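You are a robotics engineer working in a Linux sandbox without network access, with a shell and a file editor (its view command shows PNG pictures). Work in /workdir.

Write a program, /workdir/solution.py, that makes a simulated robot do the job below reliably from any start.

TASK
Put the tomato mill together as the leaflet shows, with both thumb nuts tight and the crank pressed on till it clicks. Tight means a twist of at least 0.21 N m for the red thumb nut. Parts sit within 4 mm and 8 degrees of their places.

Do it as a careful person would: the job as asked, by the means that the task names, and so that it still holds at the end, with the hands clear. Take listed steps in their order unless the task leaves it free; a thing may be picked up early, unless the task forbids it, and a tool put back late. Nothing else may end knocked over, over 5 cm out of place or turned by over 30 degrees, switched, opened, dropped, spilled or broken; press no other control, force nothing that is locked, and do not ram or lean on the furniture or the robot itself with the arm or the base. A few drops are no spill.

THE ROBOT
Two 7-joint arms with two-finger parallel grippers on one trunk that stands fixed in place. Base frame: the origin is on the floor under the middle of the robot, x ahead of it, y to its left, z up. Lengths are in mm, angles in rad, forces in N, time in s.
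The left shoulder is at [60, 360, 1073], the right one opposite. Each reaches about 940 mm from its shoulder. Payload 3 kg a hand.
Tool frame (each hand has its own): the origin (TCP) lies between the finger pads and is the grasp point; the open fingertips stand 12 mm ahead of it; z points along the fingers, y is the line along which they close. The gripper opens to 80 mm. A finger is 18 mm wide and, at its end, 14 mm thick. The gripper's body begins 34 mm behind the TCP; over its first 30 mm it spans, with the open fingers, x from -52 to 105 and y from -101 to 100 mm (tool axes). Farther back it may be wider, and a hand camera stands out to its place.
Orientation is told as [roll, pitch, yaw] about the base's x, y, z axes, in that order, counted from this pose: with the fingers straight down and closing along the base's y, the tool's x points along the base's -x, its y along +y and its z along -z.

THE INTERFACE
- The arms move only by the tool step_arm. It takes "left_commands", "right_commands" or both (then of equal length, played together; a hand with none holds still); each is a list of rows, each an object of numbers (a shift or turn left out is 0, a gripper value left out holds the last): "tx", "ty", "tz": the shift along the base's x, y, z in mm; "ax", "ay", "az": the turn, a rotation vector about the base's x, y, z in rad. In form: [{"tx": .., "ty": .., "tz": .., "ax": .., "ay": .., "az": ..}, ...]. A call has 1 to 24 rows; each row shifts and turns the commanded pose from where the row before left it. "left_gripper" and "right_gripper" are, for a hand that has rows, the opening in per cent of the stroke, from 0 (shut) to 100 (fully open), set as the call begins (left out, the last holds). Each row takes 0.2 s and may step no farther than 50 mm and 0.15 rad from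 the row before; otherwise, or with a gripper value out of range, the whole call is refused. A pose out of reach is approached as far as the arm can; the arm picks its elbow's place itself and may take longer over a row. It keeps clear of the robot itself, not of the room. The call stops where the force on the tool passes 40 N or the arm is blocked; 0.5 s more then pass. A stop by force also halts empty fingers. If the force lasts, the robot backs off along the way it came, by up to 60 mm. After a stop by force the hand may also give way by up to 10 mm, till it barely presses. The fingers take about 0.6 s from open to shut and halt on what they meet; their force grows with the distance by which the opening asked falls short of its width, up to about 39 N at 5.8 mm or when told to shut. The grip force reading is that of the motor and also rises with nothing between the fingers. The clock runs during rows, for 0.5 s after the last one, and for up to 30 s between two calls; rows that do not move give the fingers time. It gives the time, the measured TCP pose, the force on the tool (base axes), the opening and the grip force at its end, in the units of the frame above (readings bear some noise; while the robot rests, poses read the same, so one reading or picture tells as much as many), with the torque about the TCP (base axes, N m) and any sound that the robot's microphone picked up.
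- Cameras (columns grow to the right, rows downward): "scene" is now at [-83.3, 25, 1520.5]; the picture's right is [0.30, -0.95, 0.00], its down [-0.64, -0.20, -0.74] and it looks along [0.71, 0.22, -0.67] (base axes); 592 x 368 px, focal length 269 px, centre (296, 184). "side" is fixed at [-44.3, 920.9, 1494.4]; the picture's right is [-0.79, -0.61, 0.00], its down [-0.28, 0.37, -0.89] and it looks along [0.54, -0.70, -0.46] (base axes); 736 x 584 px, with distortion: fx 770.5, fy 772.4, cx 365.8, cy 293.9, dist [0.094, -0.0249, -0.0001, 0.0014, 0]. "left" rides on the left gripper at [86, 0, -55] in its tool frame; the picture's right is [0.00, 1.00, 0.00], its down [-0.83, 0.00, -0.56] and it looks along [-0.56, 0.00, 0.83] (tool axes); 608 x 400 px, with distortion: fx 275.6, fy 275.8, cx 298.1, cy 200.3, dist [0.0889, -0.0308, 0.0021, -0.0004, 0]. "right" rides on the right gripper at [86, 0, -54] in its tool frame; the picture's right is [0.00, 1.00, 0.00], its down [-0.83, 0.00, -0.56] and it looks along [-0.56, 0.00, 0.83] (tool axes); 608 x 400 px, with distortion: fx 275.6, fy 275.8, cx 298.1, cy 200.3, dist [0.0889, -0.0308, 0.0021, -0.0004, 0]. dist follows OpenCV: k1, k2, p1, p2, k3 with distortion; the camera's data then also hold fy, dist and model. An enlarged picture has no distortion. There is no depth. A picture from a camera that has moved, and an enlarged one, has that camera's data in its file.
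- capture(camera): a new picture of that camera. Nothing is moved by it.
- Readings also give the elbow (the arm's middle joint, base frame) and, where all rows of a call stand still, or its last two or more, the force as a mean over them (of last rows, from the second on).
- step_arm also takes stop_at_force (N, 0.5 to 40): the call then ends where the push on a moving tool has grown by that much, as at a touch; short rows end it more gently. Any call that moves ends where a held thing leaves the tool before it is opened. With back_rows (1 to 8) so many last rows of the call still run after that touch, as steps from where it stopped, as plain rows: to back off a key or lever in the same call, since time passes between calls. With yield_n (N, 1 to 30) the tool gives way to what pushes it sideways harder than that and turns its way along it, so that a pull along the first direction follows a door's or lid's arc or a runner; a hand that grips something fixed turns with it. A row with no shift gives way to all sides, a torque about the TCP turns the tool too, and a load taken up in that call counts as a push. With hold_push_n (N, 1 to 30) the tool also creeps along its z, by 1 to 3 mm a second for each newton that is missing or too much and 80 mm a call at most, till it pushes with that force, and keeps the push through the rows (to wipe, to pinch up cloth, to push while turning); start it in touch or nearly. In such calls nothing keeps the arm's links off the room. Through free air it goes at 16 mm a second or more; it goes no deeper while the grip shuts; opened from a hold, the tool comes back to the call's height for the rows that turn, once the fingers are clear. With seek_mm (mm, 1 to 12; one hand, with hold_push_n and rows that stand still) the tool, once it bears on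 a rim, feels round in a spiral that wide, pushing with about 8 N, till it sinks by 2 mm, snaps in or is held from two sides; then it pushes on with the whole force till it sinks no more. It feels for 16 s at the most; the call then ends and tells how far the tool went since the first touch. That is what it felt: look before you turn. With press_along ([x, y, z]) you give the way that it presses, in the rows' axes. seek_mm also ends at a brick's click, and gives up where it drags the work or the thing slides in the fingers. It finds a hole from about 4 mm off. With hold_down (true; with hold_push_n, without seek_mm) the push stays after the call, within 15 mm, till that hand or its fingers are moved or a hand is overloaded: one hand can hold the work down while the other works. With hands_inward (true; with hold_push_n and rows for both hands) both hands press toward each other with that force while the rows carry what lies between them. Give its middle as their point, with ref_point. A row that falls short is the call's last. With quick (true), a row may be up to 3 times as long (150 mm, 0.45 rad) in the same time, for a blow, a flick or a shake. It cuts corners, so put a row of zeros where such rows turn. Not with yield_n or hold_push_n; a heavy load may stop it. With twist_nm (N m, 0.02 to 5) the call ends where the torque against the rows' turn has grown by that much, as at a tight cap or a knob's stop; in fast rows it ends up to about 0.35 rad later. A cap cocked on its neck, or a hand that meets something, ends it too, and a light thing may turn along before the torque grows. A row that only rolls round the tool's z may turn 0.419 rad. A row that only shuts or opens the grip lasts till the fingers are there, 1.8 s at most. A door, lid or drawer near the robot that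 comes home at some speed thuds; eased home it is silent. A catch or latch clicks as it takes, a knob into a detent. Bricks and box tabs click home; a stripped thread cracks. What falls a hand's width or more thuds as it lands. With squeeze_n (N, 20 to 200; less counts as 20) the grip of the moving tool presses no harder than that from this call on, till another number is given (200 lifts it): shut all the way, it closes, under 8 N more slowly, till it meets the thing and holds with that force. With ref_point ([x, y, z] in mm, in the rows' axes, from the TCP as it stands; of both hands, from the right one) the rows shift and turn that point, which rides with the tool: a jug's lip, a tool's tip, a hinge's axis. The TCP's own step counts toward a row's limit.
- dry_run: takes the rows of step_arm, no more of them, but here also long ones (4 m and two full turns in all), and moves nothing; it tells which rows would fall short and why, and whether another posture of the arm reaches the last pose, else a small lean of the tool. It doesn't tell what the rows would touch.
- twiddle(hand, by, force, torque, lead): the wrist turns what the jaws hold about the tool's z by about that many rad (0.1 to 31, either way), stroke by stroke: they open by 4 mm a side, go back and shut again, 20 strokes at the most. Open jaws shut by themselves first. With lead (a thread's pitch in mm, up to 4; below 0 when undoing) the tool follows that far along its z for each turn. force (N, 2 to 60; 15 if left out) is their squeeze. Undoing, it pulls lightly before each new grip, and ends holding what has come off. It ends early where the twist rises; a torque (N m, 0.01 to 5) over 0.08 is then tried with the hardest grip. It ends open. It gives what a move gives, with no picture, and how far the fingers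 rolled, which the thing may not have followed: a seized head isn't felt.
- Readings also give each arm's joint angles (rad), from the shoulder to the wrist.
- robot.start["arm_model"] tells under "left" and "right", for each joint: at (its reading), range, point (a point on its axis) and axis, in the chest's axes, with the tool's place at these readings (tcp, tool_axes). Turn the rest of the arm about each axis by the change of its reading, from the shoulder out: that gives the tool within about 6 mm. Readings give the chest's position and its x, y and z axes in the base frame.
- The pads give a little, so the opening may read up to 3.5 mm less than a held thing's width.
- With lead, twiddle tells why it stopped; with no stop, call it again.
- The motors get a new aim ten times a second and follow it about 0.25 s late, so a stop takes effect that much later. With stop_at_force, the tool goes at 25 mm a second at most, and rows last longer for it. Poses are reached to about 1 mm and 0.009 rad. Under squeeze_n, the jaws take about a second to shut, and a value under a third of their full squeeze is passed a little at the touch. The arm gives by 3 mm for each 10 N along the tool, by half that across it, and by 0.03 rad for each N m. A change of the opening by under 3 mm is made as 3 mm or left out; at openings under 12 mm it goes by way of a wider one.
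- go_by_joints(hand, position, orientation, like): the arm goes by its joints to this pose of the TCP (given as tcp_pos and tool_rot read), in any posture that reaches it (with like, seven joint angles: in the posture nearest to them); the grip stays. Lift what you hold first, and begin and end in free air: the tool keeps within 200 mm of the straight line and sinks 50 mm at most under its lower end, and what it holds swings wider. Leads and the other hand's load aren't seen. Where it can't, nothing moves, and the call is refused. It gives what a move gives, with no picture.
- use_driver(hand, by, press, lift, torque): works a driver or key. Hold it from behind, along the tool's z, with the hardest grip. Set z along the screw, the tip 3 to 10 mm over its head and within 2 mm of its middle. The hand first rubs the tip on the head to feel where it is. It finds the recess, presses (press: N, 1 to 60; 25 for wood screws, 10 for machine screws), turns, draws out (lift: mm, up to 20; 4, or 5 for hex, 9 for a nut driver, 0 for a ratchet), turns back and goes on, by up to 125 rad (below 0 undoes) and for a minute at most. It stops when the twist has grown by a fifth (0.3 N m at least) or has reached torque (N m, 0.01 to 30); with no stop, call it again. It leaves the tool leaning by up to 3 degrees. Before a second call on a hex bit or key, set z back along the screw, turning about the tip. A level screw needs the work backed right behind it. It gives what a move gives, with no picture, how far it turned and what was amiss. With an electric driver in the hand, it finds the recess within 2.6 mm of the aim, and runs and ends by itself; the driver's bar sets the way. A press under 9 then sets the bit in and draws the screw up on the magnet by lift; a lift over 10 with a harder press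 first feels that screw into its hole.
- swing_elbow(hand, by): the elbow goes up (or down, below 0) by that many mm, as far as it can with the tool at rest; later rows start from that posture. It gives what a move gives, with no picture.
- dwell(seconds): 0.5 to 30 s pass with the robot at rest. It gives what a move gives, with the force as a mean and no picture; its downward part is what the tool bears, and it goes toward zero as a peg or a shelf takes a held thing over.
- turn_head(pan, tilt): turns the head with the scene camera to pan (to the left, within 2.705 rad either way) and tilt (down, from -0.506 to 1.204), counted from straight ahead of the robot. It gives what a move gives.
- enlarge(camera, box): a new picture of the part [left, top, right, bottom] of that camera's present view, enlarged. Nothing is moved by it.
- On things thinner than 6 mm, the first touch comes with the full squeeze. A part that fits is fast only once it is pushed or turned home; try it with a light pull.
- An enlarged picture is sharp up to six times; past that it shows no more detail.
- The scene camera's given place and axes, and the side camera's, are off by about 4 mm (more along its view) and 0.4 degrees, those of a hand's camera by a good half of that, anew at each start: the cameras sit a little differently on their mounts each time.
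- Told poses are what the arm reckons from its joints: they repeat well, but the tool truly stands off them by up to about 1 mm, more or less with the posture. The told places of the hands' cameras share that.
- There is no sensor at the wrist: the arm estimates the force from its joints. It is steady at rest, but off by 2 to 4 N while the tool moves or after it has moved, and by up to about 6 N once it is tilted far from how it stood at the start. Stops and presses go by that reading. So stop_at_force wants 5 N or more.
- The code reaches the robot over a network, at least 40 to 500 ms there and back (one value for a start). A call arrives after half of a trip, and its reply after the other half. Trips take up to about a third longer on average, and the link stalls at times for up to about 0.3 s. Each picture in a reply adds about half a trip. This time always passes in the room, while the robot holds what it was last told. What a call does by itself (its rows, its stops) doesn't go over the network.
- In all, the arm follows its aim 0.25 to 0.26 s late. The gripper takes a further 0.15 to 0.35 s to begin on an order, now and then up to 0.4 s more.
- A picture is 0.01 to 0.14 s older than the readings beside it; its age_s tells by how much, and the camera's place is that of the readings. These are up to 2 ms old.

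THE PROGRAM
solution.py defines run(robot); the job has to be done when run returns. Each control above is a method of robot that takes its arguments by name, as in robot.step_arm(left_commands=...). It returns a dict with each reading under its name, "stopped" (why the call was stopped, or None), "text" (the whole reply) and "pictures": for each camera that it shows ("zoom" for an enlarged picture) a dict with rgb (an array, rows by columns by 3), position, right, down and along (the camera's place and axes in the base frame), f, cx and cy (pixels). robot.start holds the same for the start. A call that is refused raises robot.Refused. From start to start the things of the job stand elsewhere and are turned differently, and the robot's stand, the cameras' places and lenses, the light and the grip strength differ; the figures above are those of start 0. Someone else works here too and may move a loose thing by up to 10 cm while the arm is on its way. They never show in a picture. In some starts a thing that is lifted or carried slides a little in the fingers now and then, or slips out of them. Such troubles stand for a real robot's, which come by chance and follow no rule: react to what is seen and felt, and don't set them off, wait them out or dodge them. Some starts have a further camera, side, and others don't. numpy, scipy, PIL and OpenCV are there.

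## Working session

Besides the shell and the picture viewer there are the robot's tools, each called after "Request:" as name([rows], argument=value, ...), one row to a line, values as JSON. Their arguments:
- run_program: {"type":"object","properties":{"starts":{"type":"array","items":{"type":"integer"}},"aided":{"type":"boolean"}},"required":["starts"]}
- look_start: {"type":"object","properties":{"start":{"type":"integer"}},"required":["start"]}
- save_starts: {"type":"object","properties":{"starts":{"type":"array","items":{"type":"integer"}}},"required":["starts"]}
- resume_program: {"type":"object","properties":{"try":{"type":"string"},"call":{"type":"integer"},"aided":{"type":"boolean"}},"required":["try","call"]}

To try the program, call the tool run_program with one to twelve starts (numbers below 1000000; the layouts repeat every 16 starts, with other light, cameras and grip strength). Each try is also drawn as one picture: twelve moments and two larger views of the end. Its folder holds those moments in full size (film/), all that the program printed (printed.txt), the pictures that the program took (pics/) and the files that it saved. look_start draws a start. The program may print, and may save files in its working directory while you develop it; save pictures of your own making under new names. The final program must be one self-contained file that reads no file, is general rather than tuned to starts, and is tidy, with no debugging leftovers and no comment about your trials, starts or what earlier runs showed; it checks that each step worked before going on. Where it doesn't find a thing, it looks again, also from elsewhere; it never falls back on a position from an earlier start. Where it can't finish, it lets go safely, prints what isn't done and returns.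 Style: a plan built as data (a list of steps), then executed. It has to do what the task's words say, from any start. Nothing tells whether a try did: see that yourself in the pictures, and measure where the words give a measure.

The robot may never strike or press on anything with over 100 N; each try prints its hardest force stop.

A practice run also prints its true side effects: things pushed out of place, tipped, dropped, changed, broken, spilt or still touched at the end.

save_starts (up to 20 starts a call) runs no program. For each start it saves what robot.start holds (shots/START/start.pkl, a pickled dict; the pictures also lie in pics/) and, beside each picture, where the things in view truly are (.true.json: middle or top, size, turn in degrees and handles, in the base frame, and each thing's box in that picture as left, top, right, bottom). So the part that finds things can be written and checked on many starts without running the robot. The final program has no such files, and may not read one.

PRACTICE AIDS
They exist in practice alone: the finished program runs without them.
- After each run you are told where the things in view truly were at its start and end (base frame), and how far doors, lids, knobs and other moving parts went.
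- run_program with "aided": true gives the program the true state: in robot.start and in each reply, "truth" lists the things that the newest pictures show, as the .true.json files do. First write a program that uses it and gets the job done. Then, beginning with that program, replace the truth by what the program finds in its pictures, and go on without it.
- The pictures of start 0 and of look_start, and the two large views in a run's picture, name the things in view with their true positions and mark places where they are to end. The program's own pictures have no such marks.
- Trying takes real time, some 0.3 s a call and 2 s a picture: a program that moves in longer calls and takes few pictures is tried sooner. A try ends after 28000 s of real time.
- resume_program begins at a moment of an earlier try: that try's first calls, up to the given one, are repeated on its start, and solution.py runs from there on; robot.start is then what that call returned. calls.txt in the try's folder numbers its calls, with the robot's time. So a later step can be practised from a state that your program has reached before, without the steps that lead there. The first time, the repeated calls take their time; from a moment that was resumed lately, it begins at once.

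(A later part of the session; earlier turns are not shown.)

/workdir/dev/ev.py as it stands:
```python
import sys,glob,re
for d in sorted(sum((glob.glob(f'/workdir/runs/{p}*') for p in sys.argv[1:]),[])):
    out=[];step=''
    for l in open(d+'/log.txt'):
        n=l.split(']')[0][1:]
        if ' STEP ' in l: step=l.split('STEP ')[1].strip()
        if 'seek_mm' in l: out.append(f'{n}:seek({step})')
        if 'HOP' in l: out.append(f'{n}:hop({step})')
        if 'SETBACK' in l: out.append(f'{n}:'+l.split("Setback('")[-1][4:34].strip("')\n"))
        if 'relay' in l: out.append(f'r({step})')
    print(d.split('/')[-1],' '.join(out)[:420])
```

Request:
run_program(starts=[16,17,18,19,20,21,22,23])

```text
start 16: the program ran to its end; ended at 1835 s after 846 calls; force stops 0; side effects: none; picture: runs/030_start16/film.png
truly, at the start (base frame, mm): tomato mill bowl middle [692.0, -2.0, 829.0], turned -90.0 degrees; sieve disc middle [608.0, 222.0, 763.0], turned 97.0 degrees; mill rotor middle [853.0, 273.0, 796.0], turned 167.0 degrees; short spring middle [843.0, 354.0, 771.0], turned -109.0 degrees; cross bar middle [788.0, -301.0, 764.0], turned -90.0 degrees; bearing bush middle [675.0, 396.0, 761.0], turned -55.0 degrees; red thumb nut middle [667.0, -287.0, 762.0], turned -138.0 degrees; red thumb nut middle [683.0, -175.0, 762.0], turned -3.0 degrees; mill crank middle [599.0, -264.0, 767.0], turned 93.0 degrees; grey prep board middle [686.0, -2.0, 754.0], turned -90.0 degrees
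truly, at the end (base frame, mm): tomato mill bowl middle [688.0, -7.0, 829.0], turned -93.0 degrees; sieve disc middle [717.0, -7.0, 825.0], turned 2.0 degrees; mill rotor middle [716.0, -8.0, 871.0], turned 165.0 degrees; short spring middle [717.0, -6.0, 872.0], turned -94.0 degrees; cross bar middle [717.0, -8.0, 891.0], turned -93.0 degrees; bearing bush middle [717.0, -9.0, 896.0], turned -68.0 degrees; red thumb nut middle [722.0, 102.0, 902.0], turned -106.0 degrees; red thumb nut middle [711.0, -118.0, 902.0], turned 127.0 degrees; mill crank middle [715.0, -42.0, 927.0], turned -93.0 degrees
disc: the disc is not where it was
first nut: the right hand did not get there (None)
second nut: the right hand did not get there (None)
second nut: the right hand did not get there (None)
The mill is put together.
end cpu 204 MB 259

start 17: the program ran to its end; ended at 1423 s after 672 calls; force stops 0; side effects: none; picture: runs/030_start17/film.png
truly, at the start (base frame, mm): tomato mill bowl middle [651.0, -20.0, 829.0], turned -90.0 degrees; sieve disc middle [634.0, 233.0, 763.0], turned 113.0 degrees; mill rotor middle [749.0, 393.0, 800.0], turned 99.0 degrees; short spring middle [777.0, 149.0, 771.0], turned 3.0 degrees; cross bar middle [745.0, -320.0, 764.0], turned -90.0 degrees; bearing bush middle [530.0, 366.0, 761.0], turned -70.0 degrees; red thumb nut middle [575.0, -188.0, 762.0], turned -3.0 degrees; red thumb nut middle [697.0, -324.0, 762.0], turned -105.0 degrees; mill crank middle [502.0, -325.0, 767.0], turned -102.0 degrees; grey prep board middle [645.0, -20.0, 754.0], turned -90.0 degrees
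truly, at the end (base frame, mm): tomato mill bowl middle [663.0, -18.0, 829.0], turned -88.0 degrees; sieve disc middle [692.0, -16.0, 825.0], turned 102.0 degrees; mill rotor middle [693.0, -18.0, 871.0], turned -82.0 degrees; short spring middle [692.0, -16.0, 872.0], turned -107.0 degrees; cross bar middle [692.0, -17.0, 891.0], turned -88.0 degrees; bearing bush middle [692.0, -18.0, 896.0], turned -19.0 degrees; red thumb nut middle [688.0, 93.0, 902.0], turned 118.0 degrees; red thumb nut middle [696.0, -127.0, 902.0], turned 17.0 degrees; mill crank middle [696.0, -52.0, 927.0], turned -84.0 degrees
spring: the spring does not go down
The mill is put together.
end cpu 125 MB 262

start 18: the program ran to its end; ended at 1613 s after 749 calls; force stops 0; side effects: none; picture: runs/030_start18/film.png
truly, at the start (base frame, mm): tomato mill bowl middle [601.0, -20.0, 829.0], turned -90.0 degrees; sieve disc middle [475.0, 354.0, 763.0], turned -58.0 degrees; mill rotor middle [770.0, 260.0, 790.0], turned 2.0 degrees; short spring middle [642.0, 131.0, 771.0], turned 5.0 degrees; cross bar middle [695.0, -320.0, 764.0], turned -90.0 degrees; bearing bush middle [722.0, 350.0, 761.0], turned 75.0 degrees; red thumb nut middle [547.0, -296.0, 762.0], turned -177.0 degrees; red thumb nut middle [564.0, -358.0, 762.0], turned -158.0 degrees; mill crank middle [428.0, -265.0, 759.0], turned -165.0 degrees; grey prep board middle [595.0, -20.0, 754.0], turned -90.0 degrees
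truly, at the end (base frame, mm): tomato mill bowl middle [621.0, -28.0, 829.0], turned -106.0 degrees; sieve disc middle [649.0, -36.0, 825.0], turned -104.0 degrees; mill rotor middle [649.0, -38.0, 871.0], turned -102.0 degrees; short spring middle [650.0, -37.0, 872.0], turned 75.0 degrees; cross bar middle [649.0, -37.0, 891.0], turned 74.0 degrees; bearing bush middle [649.0, -38.0, 896.0], turned 51.0 degrees; red thumb nut middle [618.0, -142.0, 902.0], turned 24.0 degrees; red thumb nut middle [680.0, 69.0, 902.0], turned -53.0 degrees; mill crank middle [642.0, -71.0, 927.0], turned -102.0 degrees
disc: the disc has slipped out
spring: the spring has slipped out
bar: the bar has slipped out
The mill is put together.
end cpu 153 MB 262

start 19: the program ran to its end; ended at 1953 s after 810 calls; force stops 0; side effects: none; picture: runs/030_start19/film.png
truly, at the start (base frame, mm): tomato mill bowl middle [501.0, 30.0, 829.0], turned -90.0 degrees; sieve disc middle [392.0, 287.0, 763.0], turned -122.0 degrees; mill rotor middle [679.0, 307.0, 793.0], turned -160.0 degrees; short spring middle [399.0, 407.0, 771.0], turned 75.0 degrees; cross bar middle [595.0, -270.0, 764.0], turned -90.0 degrees; bearing bush middle [650.0, 392.0, 761.0], turned -4.0 degrees; red thumb nut middle [422.0, -316.0, 762.0], turned -127.0 degrees; red thumb nut middle [541.0, -182.0, 762.0], turned -54.0 degrees; mill crank middle [532.0, -351.0, 767.0], turned 109.0 degrees; grey prep board middle [495.0, 30.0, 754.0], turned -90.0 degrees; leaflet middle [790.0, -213.0, 873.0], turned -90.0 degrees
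truly, at the end (base frame, mm): tomato mill bowl middle [501.0, 33.0, 829.0], turned -91.0 degrees; sieve disc middle [530.0, 33.0, 825.0], turned -15.0 degrees; mill rotor middle [530.0, 32.0, 871.0], turned -90.0 degrees; short spring middle [530.0, 33.0, 872.0], turned 81.0 degrees; cross bar middle [530.0, 33.0, 891.0], turned -91.0 degrees; bearing bush middle [531.0, 32.0, 897.0], turned 155.0 degrees; red thumb nut middle [528.0, -78.0, 902.0], turned -7.0 degrees; red thumb nut middle [532.0, 142.0, 902.0], turned -156.0 degrees; mill crank middle [530.0, -2.0, 927.0], turned -91.0 degrees
bush: the bush does not go down
bush: the bush does not go down
bush: the bush does not go down
bush: the bush does not go down
The mill is put together.
end cpu 141 MB 261

start 20: the program ran to its end; ended at 1382 s after 580 calls; force stops 0; side effects: none; picture: runs/030_start20/film.png
truly, at the start (base frame, mm): tomato mill bowl middle [701.0, 30.0, 829.0], turned -90.0 degrees; sieve disc middle [545.0, 299.0, 763.0], turned -160.0 degrees; mill rotor middle [815.0, 247.0, 800.0], turned 5.0 degrees; short spring middle [789.0, 422.0, 771.0], turned -143.0 degrees; cross bar middle [795.0, -270.0, 764.0], turned -90.0 degrees; bearing bush middle [822.0, 362.0, 761.0], turned 48.0 degrees; red thumb nut middle [578.0, -188.0, 762.0], turned 80.0 degrees; red thumb nut middle [518.0, -152.0, 755.0], turned -90.0 degrees; mill crank middle [573.0, -290.0, 767.0], turned -114.0 degrees
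truly, at the end (base frame, mm): tomato mill bowl middle [700.0, 31.0, 829.0], turned -90.0 degrees; sieve disc middle [730.0, 31.0, 825.0], turned -114.0 degrees; mill rotor middle [730.0, 29.0, 871.0], turned -94.0 degrees; short spring middle [730.0, 29.0, 871.0], turned 158.0 degrees; cross bar middle [730.0, 31.0, 891.0], turned -90.0 degrees; bearing bush middle [730.0, 30.0, 897.0], turned -22.0 degrees; red thumb nut middle [728.0, 141.0, 902.0], turned 144.0 degrees; red thumb nut middle [730.0, -79.0, 902.0], turned -171.0 degrees; mill crank middle [728.0, -4.0, 928.0], turned -93.0 degrees
The mill is put together.
end cpu 121 MB 257

start 21: the program ran to its end; ended at 1622 s after 800 calls; force stops 0; side effects: none; picture: runs/030_start21/film.png
truly, at the start (base frame, mm): tomato mill bowl middle [584.0, -52.0, 824.0], turned 177.0 degrees; sieve disc middle [595.0, 254.0, 763.0], turned -90.0 degrees; mill rotor middle [672.0, 412.0, 800.0], turned 160.0 degrees; short spring middle [539.0, 376.0, 771.0], turned -14.0 degrees; cross bar middle [771.0, -295.0, 764.0], turned -90.0 degrees; bearing bush middle [783.0, 405.0, 761.0], turned 120.0 degrees; red thumb nut middle [529.0, -321.0, 762.0], turned -12.0 degrees; red thumb nut middle [604.0, -281.0, 762.0], turned -151.0 degrees; mill crank middle [613.0, -353.0, 767.0], turned 37.0 degrees
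truly, at the end (base frame, mm): tomato mill bowl middle [582.0, -53.0, 824.0], turned 177.0 degrees; sieve disc middle [581.0, -81.0, 821.0], turned -127.0 degrees; mill rotor middle [575.0, -78.0, 867.0], turned 176.0 degrees; short spring middle [577.0, -79.0, 867.0], turned 169.0 degrees; cross bar middle [575.0, -78.0, 887.0], turned -3.0 degrees; bearing bush middle [574.0, -77.0, 892.0], turned 109.0 degrees; red thumb nut middle [466.0, -72.0, 889.0], turned -50.0 degrees; red thumb nut middle [685.0, -84.0, 906.0], turned 6.0 degrees; mill crank middle [538.0, -72.0, 920.0], turned 175.0 degrees
spring: the spring does not go down
crank: the crank has slipped out
The mill is put together.
end cpu 192 MB 261

start 22: the program ran to its end; ended at 1575 s after 649 calls; force stops 0; side effects: none; picture: runs/030_start22/film.png
truly, at the start (base frame, mm): tomato mill bowl middle [551.0, -20.0, 829.0], turned -90.0 degrees; sieve disc middle [441.0, 214.0, 763.0], turned -20.0 degrees; mill rotor middle [700.0, 328.0, 803.0], turned 42.0 degrees; short spring middle [696.0, 235.0, 771.0], turned 7.0 degrees; cross bar middle [645.0, -320.0, 764.0], turned -90.0 degrees; bearing bush middle [489.0, 322.0, 761.0], turned -22.0 degrees; red thumb nut middle [535.0, -194.0, 762.0], turned 167.0 degrees; red thumb nut middle [387.0, -203.0, 762.0], turned 10.0 degrees; mill crank middle [381.0, -267.0, 760.0], turned -134.0 degrees; leaflet middle [874.0, -257.0, 873.0], turned -94.0 degrees; grey prep board middle [545.0, -20.0, 754.0], turned -90.0 degrees
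truly, at the end (base frame, mm): tomato mill bowl middle [550.0, -18.0, 829.0], turned -91.0 degrees; sieve disc middle [578.0, -19.0, 825.0], turned -86.0 degrees; mill rotor middle [578.0, -20.0, 871.0], turned -95.0 degrees; short spring middle [580.0, -19.0, 871.0], turned -65.0 degrees; cross bar middle [579.0, -18.0, 891.0], turned -90.0 degrees; bearing bush middle [578.0, -19.0, 897.0], turned 68.0 degrees; red thumb nut middle [578.0, -128.0, 902.0], turned 53.0 degrees; red thumb nut middle [580.0, 91.0, 902.0], turned 3.0 degrees; mill crank middle [576.0, -53.0, 928.0], turned -94.0 degrees
disc: the disc is not where it was
The mill is put together.
end cpu 133 MB 251

start 23: the program ran to its end; ended at 1642 s after 699 calls; force stops 0; side effects: none; picture: runs/030_start23/film.png
truly, at the start (base frame, mm): tomato mill bowl middle [494.0, 11.0, 829.0], turned -91.0 degrees; sieve disc middle [372.0, 248.0, 763.0], turned 25.0 degrees; mill rotor middle [676.0, 237.0, 793.0], turned 110.0 degrees; short spring middle [394.0, 357.0, 771.0], turned 10.0 degrees; cross bar middle [584.0, -290.0, 764.0], turned -91.0 degrees; bearing bush middle [615.0, 339.0, 761.0], turned 162.0 degrees; red thumb nut middle [498.0, -153.0, 762.0], turned -119.0 degrees; red thumb nut middle [523.0, -239.0, 762.0], turned -177.0 degrees; mill crank middle [438.0, -321.0, 767.0], turned -151.0 degrees; grey prep board middle [488.0, 11.0, 754.0], turned -91.0 degrees; leaflet middle [806.0, -210.0, 873.0], turned -91.0 degrees
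truly, at the end (base frame, mm): tomato mill bowl middle [493.0, 11.0, 829.0], turned -91.0 degrees; sieve disc middle [522.0, 11.0, 825.0], turned 20.0 degrees; mill rotor middle [522.0, 9.0, 871.0], turned -88.0 degrees; short spring middle [522.0, 9.0, 871.0], turned 152.0 degrees; cross bar middle [521.0, 9.0, 891.0], turned -91.0 degrees; bearing bush middle [522.0, 9.0, 896.0], turned -67.0 degrees; red thumb nut middle [520.0, -100.0, 902.0], turned -152.0 degrees; red thumb nut middle [525.0, 120.0, 902.0], turned -1.0 degrees; mill crank middle [523.0, -24.0, 928.0], turned -88.0 degrees
bush: the bush does not go down
second nut: the right hand did not get there (None)
second nut: the right hand did not get there (None)
second nut: the right hand did not get there (None)
The mill is put together.
end cpu 159 MB 247
```

```bash
cd /workdir && python3 dev/ev.py 030; for s in 16 23; do for c in $(grep "did not get there" runs/030_start$s/log.txt | cut -d']' -f1 | tr -d '['); do echo "-- $s $c"; awk -v c=$c '$1>=c-3 && $1<=c' runs/030_start$s/all.txt | cut -c1-200; done; done
```

```text
030_start16 204:disc is not where it was r(first nut) 507:right hand did not get there ( r(second nut) 608:right hand did not get there ( r(second nut) 625:right hand did not get there ( r(second nut) r(crank)
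030_start17 251:seek(spring) 251:spring does not go down 412:seek(bush) 462:seek(first nut) r(crank)
030_start18 139:disc has slipped out 250:seek(rotor) 286:spring has slipped out 396:bar has slipped out 641:seek(second nut) r(crank)
030_start19 192:seek(rotor) 349:seek(bush) 349:bush does not go down 400:seek(bush) 400:bush does not go down 457:seek(bush) 457:bush does not go down 510:seek(bush) 510:bush does not go down 573:seek(bush) r(crank)
030_start20 r(second nut) r(crank)
030_start21 274:seek(rotor) 322:seek(spring) 322:spring does not go down r(crank) 696:crank has slipped out r(crank)
030_start22 126:disc is not where it was r(crank) r(crank)
030_start23 190:seek(rotor) 354:seek(bush) 354:bush does not go down 412:seek(bush) r(second nut) 500:right hand did not get there ( r(second nut) 515:right hand did not get there ( r(second nut) 530:right hand did not get there ( r(second nut) r(crank)
-- 16 507
504 step_arm right 4 [ 0.  0. 30.] {} [666.8, -285.2, 800.0] [0.0, -0.087, 2.616] F [0.6, -0.5, -0.2] gap 28.5 elbow [313.0, -356.9, 1280.1] None 
505 step_arm right 5 [  0.    0.  180.9] {} [666.0, -284.9, 981.5] [0.0, -0.089, 2.616] F [1.2, 0.1, -0.2] gap 28.5 elbow [236.9, -358.0, 1346.9] None 
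506 go_by_joints right 0 [0 0 0] {} [589.0, 110.4, 981.3] [-0.002, -0.089, -1.047] F [-0.1, -1.4, 0.7] gap 28.5 elbow [240.2, -195.2, 1289.9] None 
507 step_arm right 5 [   0.     0.  -182.8] {} [589.0, 110.4, 799.3] [0.0, -0.089, -1.046] F [0.7, 0.0, 1.3] gap 28.5 elbow [276.0, -161.9, 1218.1] None 
-- 16 608
605 step_arm right 5 [0 0 0] {'right_gripper': 57.0} [685.3, -179.7, 928.8] [-0.002, 0.246, -1.309] F [0.4, -0.6, 1.4] gap 45.4 elbow [272.0, -309.1, 1315.9] None 
606 step_arm right 2 [ 0.   0.  47.9] {} [685.3, -179.7, 976.9] [-0.002, 0.246, -1.309] F [0.9, 0.0, -0.4] gap 45.4 elbow [255.0, -313.0, 1330.0] None 
607 go_by_joints right 0 [0 0 0] {} [680.3, -179.7, 977.5] [-0.002, -0.091, 1.307] F [0.8, -0.3, 0.8] gap 45.4 elbow [245.2, -317.1, 1338.8] None 
608 step_arm right 4 [   0.     0.  -132.6] {} [680.2, -179.6, 844.0] [-0.002, -0.093, 1.306] F [0.8, -1.1, 0.6] gap 45.4 elbow [295.8, -307.0, 1291.9] None 
-- 16 625
622 step_arm right 5 [0 0 0] {'right_gripper': 57.0} [685.0, -180.7, 928.8] [-0.004, 0.248, -1.309] F [1.5, -0.3, 0.8] gap 45.4 elbow [271.0, -309.0, 1317.2] None 
623 step_arm right 2 [ 0.   0.  47.7] {} [685.6, -179.7, 976.0] [-0.005, 0.246, -1.309] F [0.6, -0.7, -0.7] gap 45.4 elbow [256.1, -312.0, 1330.2] None 
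624 go_by_joints right 0 [0 0 0] {} [677.8, -177.9, 976.5] [0.0, -0.088, 0.787] F [0.7, 0.3, 0.5] gap 45.4 elbow [239.0, -317.1, 1342.0] None 
625 step_arm right 4 [   0.     0.  -132.7] {} [677.4, -177.3, 844.1] [0.0, -0.089, 0.786] F [0.8, 0.3, -0.4] gap 45.4 elbow [292.0, -301.0, 1295.2] None 
-- 23 500
497 step_arm right 5 [0 0 0] {'right_gripper': 57.0} [504.4, -159.4, 930.7] [0.005, 0.248, -0.761] F [-0.7, -1.1, 2.3] gap 45.6 elbow [161.9, -322.1, 1381.1] None 
498 step_arm right 2 [ 0.   0.  46.7] {} [503.7, -159.6, 976.7] [0.003, 0.248, -0.761] F [2.8, -1.2, 0.8] gap 45.6 elbow [137.1, -331.0, 1389.0] None 
499 go_by_joints right 0 [0 0 0] {} [494.1, -166.4, 977.0] [0.005, -0.176, 1.309] F [1.4, 1.2, 0.9] gap 45.6 elbow [99.9, -343.0, 1396.9] None 
500 step_arm right 4 [   0.     0.  -133.8] {} [494.1, -167.2, 843.5] [0.0, -0.178, 1.309] F [0.6, -0.1, 2.3] gap 45.6 elbow [195.0, -303.1, 1365.0] None 
-- 23 515
512 step_arm right 5 [0 0 0] {'right_gripper': 57.0} [503.8, -159.2, 930.0] [-0.002, 0.251, -0.758] F [0.5, -3.0, 1.2] gap 45.6 elbow [162.9, -321.1, 1380.2] None 
513 step_arm right 2 [ 0.   0.  46.7] {} [503.9, -159.6, 976.2] [-0.002, 0.25, -0.759] F [-0.2, 0.6, 1.1] gap 45.6 elbow [139.1, -331.0, 1389.1] None 
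514 go_by_joints right 0 [0 0 0] {} [502.5, -172.6, 977.0] [-0.003, -0.265, 1.833] F [0.5, -0.3, 1.0] gap 45.6 elbow [117.0, -340.9, 1394.0] None 
515 step_arm right 4 [   0.     0.  -135.4] {} [502.8, -172.5, 841.1] [-0.003, -0.265, 1.833] F [-0.1, -1.4, 2.6] gap 45.6 elbow [208.0, -310.9, 1360.1] None 
-- 23 530
527 step_arm right 5 [0 0 0] {'right_gripper': 57.0} [503.9, -159.8, 930.0] [0.002, 0.251, -0.759] F [1.5, -1.0, 1.8] gap 45.6 elbow [163.0, -322.0, 1381.0] None 
528 step_arm right 2 [ 0.   0.  46.9] {} [503.7, -159.9, 976.8] [0.0, 0.25, -0.759] F [0.5, -0.2, 0.9] gap 45.6 elbow [137.9, -331.0, 1389.0] None 
529 go_by_joints right 0 [0 0 0] {} [483.7, -167.3, 976.8] [0.002, -0.265, 0.786] F [0.5, 0.1, 1.1] gap 45.6 elbow [79.1, -350.1, 1399.0] None 
530 step_arm right 4 [   0.     0.  -135.4] {} [483.5, -167.1, 841.9] [0.003, -0.265, 0.784] F [0.7, 0.7, 3.6] gap 45.6 elbow [188.9, -296.1, 1365.9] None 
```

```bash
cd /workdir && awk '/STEP bush/{p=1} /FITTED bush/{print; p=0} p' runs/030_start19/log.txt | grep -v " mark \| confirm \|STEP\|id.*bowl" | cut -c1-290 | sed -e "s/'stopped': 'the force on the tool changed.*/STOP/" -e "s/the commanded pose is now the measured//"
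```

```text
[310]   id 0.82 bush [651.4 391.9 753.7] tilt 0.0 yaw 10.4
[310] MOVE bush left c0.0 ask 0 [651. 392. 772.] lean 0 yaw -60 -> FIT [529.  31. 906.] lean 0 yaw -85 0.2s
[324]    TOP rotor [532.13  30.74 920.64] d [-0.04 -0.12 -0.92]
[324]    TOP bar [531.78  28.91 893.69] d [ 0.32  1.46 -1.27]
[341]    sight_load 0.88 n1 d [ 0.92  0.24 -0.16] r [ 0.47 -0.12  0.  ]
[341]    sight_load 0.88 n1 d [ 0.93  0.21 -0.17] r [ 0.29 -0.11 -0.  ]
[348]    * step_arm ['stop_at_force'] left [532.4, 29.5, 941.1] F [0.1, 2.0, 0.6] M [-0.2, 0.08, -0.02] gap 22.9 {STOP
[349]    * step_arm ['hold_push_n', 'seek_mm'] left [534.9, 29.6, 941.1] F [-0.1, 2.3, 8.8] M [-0.18, 0.21, -0.02] gap 22.9 {'stopped': None, 'the left tool went since the first touch': [2.0, 0.1, 0.1]}
[349] SETBACK Setback('the bush does not go down')
[353]    * step_arm ['stop_at_force'] left [425.1, 266.3, 774.1] F [1.7, 2.1, 0.9] M [-0.2, 0.23, -0.12] gap 22.9 {STOP
[353]    release bush [-237.6 -108.8    1.4] tilt 0.4 yaw -139.1 F [1.7 2.1 0.9] gap 22.9
[366]   id 0.80 bush [425.1 265.1 753.7] tilt 0.0 yaw 136.1
[366] MOVE bush left c0.4 ask 0 [425. 265. 772.] lean 0 yaw -135 -> FIT [531.  28. 908.] lean 0 yaw -91 0.7s
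[380]    TOP rotor [532.37  30.23 920.52] d [ 0.2  -0.79 -0.88]
[380]    TOP bar [531.9   28.79 893.61] d [ 0.41  1.2  -1.19]
[393]    sight_load 0.86 n1 d [ 0.44  0.25 -0.12] r [0.27 0.06 0.01]
[393]    sight_load 0.87 n1 d [ 0.53  0.23 -0.18] r [0.17 0.12 0.01]
[399]    * step_arm ['stop_at_force'] left [531.9, 29.9, 940.1] F [1.0, 1.4, 0.8] M [-0.05, 0.14, -0.05] gap 22.6 {STOP
[400]    * step_arm ['hold_push_n', 'seek_mm'] left [535.2, 29.1, 940.0] F [-0.4, 1.4, 9.2] M [0.06, 0.24, -0.11] gap 22.6 {'stopped': None, 'the left tool went since the first touch': [2.7, -0.2, 0.2]}
[400] SETBACK Setback('the bush does not go down')
[405]    * step_arm ['stop_at_force'] left [425.3, 265.7, 773.1] F [0.3, 2.4, 2.2] M [-0.18, 0.06, 0.04] gap 22.6 {STOP
[405]    release bush [-237.7 -108.3    1.9] tilt 0.7 yaw 61.4 F [0.3 2.4 2.2] gap 22.6
[418]   id 0.81 bush [425.7 264.9 753.6] tilt 0.0 yaw -24.5
[418] MOVE bush left c0.4 ask 0 [426. 265. 772.] lean 0 yaw -90 -> FIT [531.  29. 908.] lean 0 yaw -96 0.7s
[432]    TOP rotor [532.65  30.04 920.64] d [ 0.64 -1.1  -0.86]
[432]    TOP bar [531.93  28.82 893.65] d [ 0.59  1.09 -1.25]
[449]    sight_load 0.90 n1 d [ 1.    0.24 -0.04] r [ 0.44 -0.38  0.02]
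[449]    sight_load 0.90 n1 d [ 1.01  0.21 -0.05] r [ 0.29 -0.36  0.01]
[456]    * step_arm ['stop_at_force'] left [532.4, 29.4, 940.7] F [1.3, 1.9, 0.8] M [-0.21, 0.16, 0.0] gap 22.6 {STOP
[457]    * step_arm ['hold_push_n', 'seek_mm'] left [535.9, 29.1, 941.0] F [-0.7, 2.9, 8.0] M [-0.3, 0.26, -0.18] gap 22.6 {'stopped': None, 'the left tool went since the first touch': [2.8, 0.2, 0.3]}
[457] SETBACK Setback('the bush does not go down')
[462]    * step_arm ['stop_at_force'] left [425.3, 266.1, 773.9] F [1.5, 0.9, 0.8] M [0.03, 0.19, -0.01] gap 22.6 {STOP
[462]    release bush [-237.5 -109.     1.7] tilt 0.5 yaw -174.4 F [1.5 0.9 0.8] gap 22.6
[475]   id 0.84 bush [424.8 264.9 754. ] tilt 0.0 yaw 99.1
[475] MOVE bush left c0.4 ask 0 [425. 265. 773.] lean 0 yaw -180 -> FIT [531.  28. 908.] lean 1 yaw -99 0.7s
[489]    TOP rotor [532.63  29.82 920.72] d [ 0.42 -1.36 -0.68]
[489]    TOP bar [531.93  28.88 893.81] d [ 0.41  1.13 -0.99]
[502]    sight_load 0.88 n1 d [-0.75  0.24  0.07] r [ 0.2   0.03 -0.02]
[502]    sight_load 0.87 n1 d [-0.69  0.22  0.04] r [0.12 0.05 0.  ]
[509]    * step_arm ['stop_at_force'] left [532.3, 30.1, 940.2] F [0.8, 1.3, -0.2] M [-0.04, 0.21, -0.1] gap 22.6 {STOP
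[510]    * step_arm ['hold_push_n', 'seek_mm'] left [535.4, 30.0, 940.1] F [-1.0, 2.1, 8.3] M [-0.03, 0.2, -0.09] gap 22.6 {'stopped': None, 'the left tool went since the first touch': [2.3, 0.2, 0.2]}
[510] SETBACK Setback('the bush does not go down')
[515]    * step_arm ['stop_at_force'] left [424.1, 265.3, 773.1] F [0.1, 1.8, -0.5] M [-0.22, 0.12, 0.02] gap 22.6 {STOP
[515]    release bush [-237.7 -109.2    1.8] tilt 0.5 yaw 69.6 F [ 0.1  1.8 -0.5] gap 22.6
[528]   id 0.81 bush [425.1 265.3 753.5] tilt 0.0 yaw -14.7
[528] MOVE bush left c0.4 ask 0 [425. 265. 772.] lean 0 yaw 60 -> FIT [531.  28. 908.] lean 1 yaw -91 0.7s
[542]    TOP rotor [532.57  29.77 920.65] d [ 0.55 -1.2  -0.88]
[542]    TOP bar [531.9   28.86 893.67] d [ 0.52  1.28 -1.25]
[559]    sight_load 0.87 n1 d [-1.11  0.23 -0.37] r [ 0.13 -0.22  0.05]
[559]    sight_load 0.87 n1 d [-1.01  0.21 -0.42] r [ 0.05 -0.18  0.02]
[572]    * step_arm ['stop_at_force'] left [531.6, 30.1, 913.4] F [1.9, 2.0, 1.6] M [-0.1, 0.15, -0.05] gap 22.6 {STOP
[573]    * step_arm ['hold_push_n', 'seek_mm'] left [527.5, 33.8, 908.8] F [4.4, 1.2, 0.2] M [-0.23, 0.04, -0.23] gap 22.6 {'stopped': 'it sank and bears again, or is held from two sides; ', 'the left tool went since the first touch': [-4.2, 4.0, -4.4]
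[573]    release bush [ -4.   -3.4 135.4] tilt 0.8 yaw -75.2 F [4.4 1.2 0.2] gap 22.6
[580]   id 0.70 bush [532.3  29.9 888.9] tilt 0.0 yaw -162.9
[580] FITTED bush [-1.6  0.9 -0.4] tilt 0.4 yaw -72.6
```

```bash
cd /workdir && wc -l src/*.py && cat src/a_head.py src/e_arm.py
```

```text
   65 src/a_head.py
   90 src/b_mesh.py
  122 src/c_parts.py
  360 src/d_vision.py
  218 src/e_arm.py
  128 src/f_space.py
  217 src/g_bench.py
  186 src/h_grips.py
  341 src/i_job.py
 1727 total
import itertools
import math
from contextlib import suppress
from dataclasses import dataclass, replace

import cv2
import numpy as np
from scipy import ndimage
from scipy.linalg import block_diag
from scipy.spatial.transform import Rotation

X, Y, Z = np.eye(3)


# ---------------------------------------------------------------- poses

def unit(v):
    v = np.asarray(v, float)
    return v / np.maximum(np.linalg.norm(v, axis=-1, keepdims=True), 1e-9)


def turn(rotvec):
    return cv2.Rodrigues(np.asarray(rotvec, float))[0]


def rotvec(R):
    skew = np.array([R[2, 1] - R[1, 2], R[0, 2] - R[2, 0], R[1, 0] - R[0, 1]]) / 2
    sine, cosine = math.sqrt(skew @ skew), (R[0, 0] + R[1, 1] + R[2, 2] - 1) / 2
    if cosine < -0.99:
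        return Rotation.from_matrix(R[:3, :3]).as_rotvec()
    return skew * (math.atan2(sine, cosine) / sine if sine > 1e-9 else 1.0)


def pose(p=(0, 0, 0), R=np.eye(3)):
    T = np.eye(4)
    T[:3, :3], T[:3, 3] = R[:3, :3], p
    return T


def inverse(T):
    return pose(-T[:3, :3].T @ T[:3, 3], T[:3, :3].T)


def apply(T, points):
    return np.asarray(points, float) @ T[:3, :3].T + T[:3, 3]


def shifted(T, by):
    return pose(T[:3, 3] + by, T)


def angle_between(a, b):
    return math.acos(np.clip(unit(a) @ unit(b), -1, 1))


def swing(a, b):
    """The shortest turn that takes direction a to direction b."""
    axis = np.cross(a, b)
    return turn(unit(axis if np.linalg.norm(axis) > 1e-9 else X) * angle_between(a, b))


def flat(v):
    return np.asarray(v, float) * (1, 1, 0)


# ---------------------------------------------------------------- arms

DOWN = np.diag([-1.0, 1.0, -1.0])
PICTURE = np.array([608, 400])
TOUCH = 6.0
ROW_KEYS = ('tx', 'ty', 'tz', 'ax', 'ay', 'az')


class Setback(Exception):
    """Something did not go as meant; the step may be tried again."""


def heading(yaw, pitch=0.0):
    """The tool's axes: fingers down, leaning by pitch about their closing line, turned by yaw."""
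    return turn(Z * yaw) @ turn(Y * pitch) @ DOWN


@dataclass
class Load:
    """What a hand holds: its name, its pose in the tool's frame, and the stretch of it between the pads."""
    name: str
    pose: np.ndarray
    hold: 'Hold'
    up: np.ndarray = None  # the direction in the tool's frame that pointed up where it lay


class Arm:
    """One arm with its gripper and hand camera."""

    def __init__(self, robot, name):
        self.robot, self.name = robot, name
        self.side = 1 if name == 'left' else -1
        self.model = {k: np.array(v, float) for k, v in robot.start['arm_model'][name].items()}
        self.chest = pose(robot.start['chest position'], np.array(robot.start['chest axes'], float).T)
        self.shoulder = apply(self.chest, self.model['point'][0])
        self.rest = pose(self.shoulder + (260, 0, 120), heading(-0.4 * self.side))
        self.note(robot.start)
        self.aim, self.load = self.tool, None
        self.lens = robot.start['pictures'][name]
        self.mount = self.told_mount = inverse(self.tool) @ told_camera(self.lens)

    def note(self, reply):
        def get(key):
            return np.array(reply[f'{self.name}_{key}'], float)

        self.tool = pose(get('tcp_pos'), Rotation.from_euler('xyz', get('tool_rot')).as_matrix() @ DOWN)
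        self.joints, self.force, self.gap = get('joint angles'), get('force'), float(get('finger_gap'))
        self.reply = reply
        return reply

    def forward(self, joints):
        """The tool's pose and each joint's point and axis at these angles."""
        R, p, points, axes = self.chest[:3, :3], self.chest[:3, 3], [], []
        for point, axis, by in zip(self.model['point'], self.model['axis'], joints - self.model['at']):
            points.append(R @ point + p)
            axes.append(R @ axis)
            R = R @ turn(axis * by)
            p = points[-1] - R @ point
        return pose(R @ self.model['tcp'] + p, R @ self.model['tool_axes'].T), np.array(points), np.array(axes)

    def posture(self, T):
        """Easy joint angles, elbow up, that put the tool at T, or None."""
        wrist = apply(T, (0, 0, -207))
        if np.linalg.norm(wrist - self.shoulder) > 803:
            return None
        low, high = self.model['range'].T + np.array([[0.1], [-0.1]])
        low[3], high[3] = 0.62, high[3] + 0.07
        middle, free = (low[6] + high[6]) / 2, np.array([1, 1, 0.15, 1, 1, 1, 1.0])
        q, worst = np.array([0, 0.3, 0, 2.0, 0, 0.9, 0]), math.inf
        for count in range(30):
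            now, points, axes = self.forward(q)
            miss = np.concatenate([(T[:3, 3] - now[:3, 3]) / 400, rotvec(T[:3, :3] @ now[:3, :3].T)])
            before, worst = worst, np.abs(miss).max()
            if worst < 0.002:
                return q if low[6] <= q[6] <= high[6] and abs(q[2]) < 0.7 else None
            if count > 8 and worst > 0.97 * before:
                break
            jac = np.vstack([np.cross(axes, now[:3, 3] - points).T / 400, axes.T])
            step = free * (jac.T @ np.linalg.solve(jac * free @ jac.T + 0.002 * np.eye(6), miss))
            q = q + step * min(1.0, 0.6 / np.abs(step).max())
            q[:6] = q[:6].clip(low[:6], high[:6])
            q[6] = (q[6] - middle + math.pi) % (2 * math.pi) + middle - math.pi
        return None

    def strain(self, joints):
        """How near the joints are to their ends, or the arm to its full stretch."""
        low, high = self.model['range'].T
        slack = np.r_[joints - low, high - joints, joints[3] - 0.5]
        return float(np.square((1 - slack / 0.7).clip(0)).sum())

    def azimuth(self, point):
        return math.atan2(point[1] - self.shoulder[1], point[0] - self.shoulder[0])

    def play(self, rows, **options):
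        """One step_arm call; gives why it stopped, if it did."""
        reply = self.note(self.robot.step_arm(**{f'{self.name}_commands': rows}, **options))
        for row in rows:
            step = np.array([row.get(k, 0.0) for k in ROW_KEYS])
            self.aim = nudged(self.aim, step, self.aim[:3, 3])
        if reply['stopped'] or 'hold_push_n' in options or not self.is_at(self.aim, 4.0):
            self.aim = self.tool
        return reply['stopped']

    def is_at(self, T, within):
        off = inverse(self.tool) @ T
        return np.linalg.norm(off[:3, 3]) < within and np.linalg.norm(rotvec(off)) < within / 100

    def follow(self, corners, pace=40.0, **options):
        """Go through these poses in straight lines, at most pace mm a row; gives why it stopped, if it did."""
        steps, at = [], self.aim
        for T in corners:
            step = np.r_[T[:3, 3] - at[:3, 3], rotvec(T[:3, :3] @ at[:3, :3].T)]
            count = math.ceil(max(np.linalg.norm(step[:3]) / pace, np.linalg.norm(step[3:]) / 0.14))
            if np.abs(step).max() > 1e-6:
                steps, at = steps + [step / count] * count, T
        rows = [dict(zip(ROW_KEYS, map(float, step))) for step in steps]
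        for k in range(0, len(rows), 24):
            stopped = self.play(rows[k:k + 24], **options)
            if stopped:
                return stopped
        return None

    def swing_to(self, T, joints):
        """Go to pose T by the joints, into that posture; gives why it stopped, if it did."""
        angles = Rotation.from_matrix(T[:3, :3] @ DOWN).as_euler('xyz')
        reply = self.note(self.robot.go_by_joints(hand=self.name, position=T[:3, 3].tolist(),
                                                  orientation=angles.tolist(), like=joints.tolist()))
        self.aim = T if self.is_at(T, 4.0) else self.tool
        return reply['stopped']

    def advance(self, shift, pace):
        """Shift the tool gently, and stop at a touch; gives why it stopped, if it did."""
        return self.follow([shifted(self.aim, shift)], pace, stop_at_force=TOUCH)

    def home_in(self, T, point=(0, 0, 0)):
        """Take out the arm's small errors, so that this point of the tool comes to where T puts it."""
        for _ in range(4):
            miss = np.r_[apply(T, point) - apply(self.tool, point), rotvec(T[:3, :3] @ self.tool[:3, :3].T)]
            if np.linalg.norm(miss[:3]) < 0.35 and np.linalg.norm(miss[3:]) < 0.004:
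                return
            self.follow([nudged(self.aim, 0.8 * miss, apply(self.aim, point))])

    def jaws(self, gap, **options):
        share = float(np.clip(100 * gap / STROKE, 0, 100))
        self.play([{}] * 5, **{f'{self.name}_gripper': share}, **options)

    def twiddle(self, **options):
        reply = self.note(self.robot.twiddle(hand=self.name, **options))
        self.aim = self.tool
        return reply

    def roll(self, by):
        """Roll about the tool's z and rest; gives the twist against a clockwise roll."""
        self.play([dict(zip(ROW_KEYS[3:], (by * self.tool[:3, 2]).tolist())), {}, {}, {}])
        return -self.tool[:3, 2] @ self.reply[f'{self.name}_wrist_torque']

    def proof_twist(self, twist):
        """Grip what lies between the open jaws and turn it by small steps, up to that twist; gives the twist felt."""
        gap, felt = self.gap, []
        self.roll(-0.4)
        idle = np.mean([self.roll(0.035) for _ in range(6)])
        self.jaws(0)
        while len(felt) < 4 or len(felt) < 16 and np.mean(felt[-4:]) < twist:
            felt.append(self.roll(0.035) - idle)
        self.jaws(gap)
        return np.mean(felt[-4:])

    def holds(self):
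        return self.load is not None and -4.5 < self.gap - self.load.hold.width < 3.0

    def check_load(self):
        if self.load and not self.holds():
            name, self.load = self.load.name, None
            raise Setback(f'the {name} has slipped out')

    def viewpoint(self, point, azimuth, slant, distance):
        """The tool's pose from which the camera sees a point along that azimuth, slant rad off the plumb line."""
        R = heading(azimuth, float(np.clip(0.5 - slant, 0, 0.3)))
        sight = turn(Z * azimuth) @ (math.sin(slant), 0, -math.cos(slant))
        return pose(point - distance * sight - R @ self.mount[:3, 3], R)

    def pixel(self, point):
        """Where a point lies in the camera's whole picture, and how deep."""
        local = apply(inverse(self.tool @ self.mount), point)
        depth = max(local[2], 30.0)
        return local[:2] / depth * self.lens['f'] + (self.lens['cx'], self.lens['cy']), depth

    def sees(self, point):
        return np.all(np.abs(self.pixel(point)[0] - PICTURE / 2) < PICTURE / 2 - 10)

    def zoom(self, point, radius):
        """An enlarged view of the ball of that radius round a point."""
        middle, depth = self.pixel(point)
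        height = np.clip(2 * radius * self.lens['f'] / depth, PICTURE[1] / 6, PICTURE[1])
        size = np.floor(PICTURE * height / PICTURE[1])
        corner = np.rint(np.clip(middle - size / 2, 0, PICTURE - size))
        box = [int(b) for b in (*corner, *(corner + size))]
        picture = self.robot.enlarge(camera=self.name, box=box)['pictures']['zoom']
        self.tool = told_camera(picture) @ inverse(self.told_mount)
        hand = [(Mesh(*finger_solids(self.gap)), self.tool)]
        if self.load:
            hand.append((MESHES[kind_of(self.load.name)], self.tool @ self.load.pose))
        return View(picture, self.tool, self.mount, hand)

    def sight_fingers(self):
        """Find how the camera sits on the hand from views of the open fingers; gives those views."""
        views = [self.zoom(apply(self.tool, (2, side * 50, -3)), 21) for side in (-1, 1)]
        for view in views:
            view.hidden_by = []
        fingers, tool = Mesh(*finger_solids(STROKE)), views[0].tool
        T = tool
        for doubt in (3.0, 0.7):
            T, sure = fit(fingers, T, views, [doubt] * 3, (0.003, 0.001, 0.003), tool, (0, 0, 0), 800)
        if sure > 0.4:
            self.mount = inverse(T) @ tool @ self.mount
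        return views if sure > 0.4 else []
```

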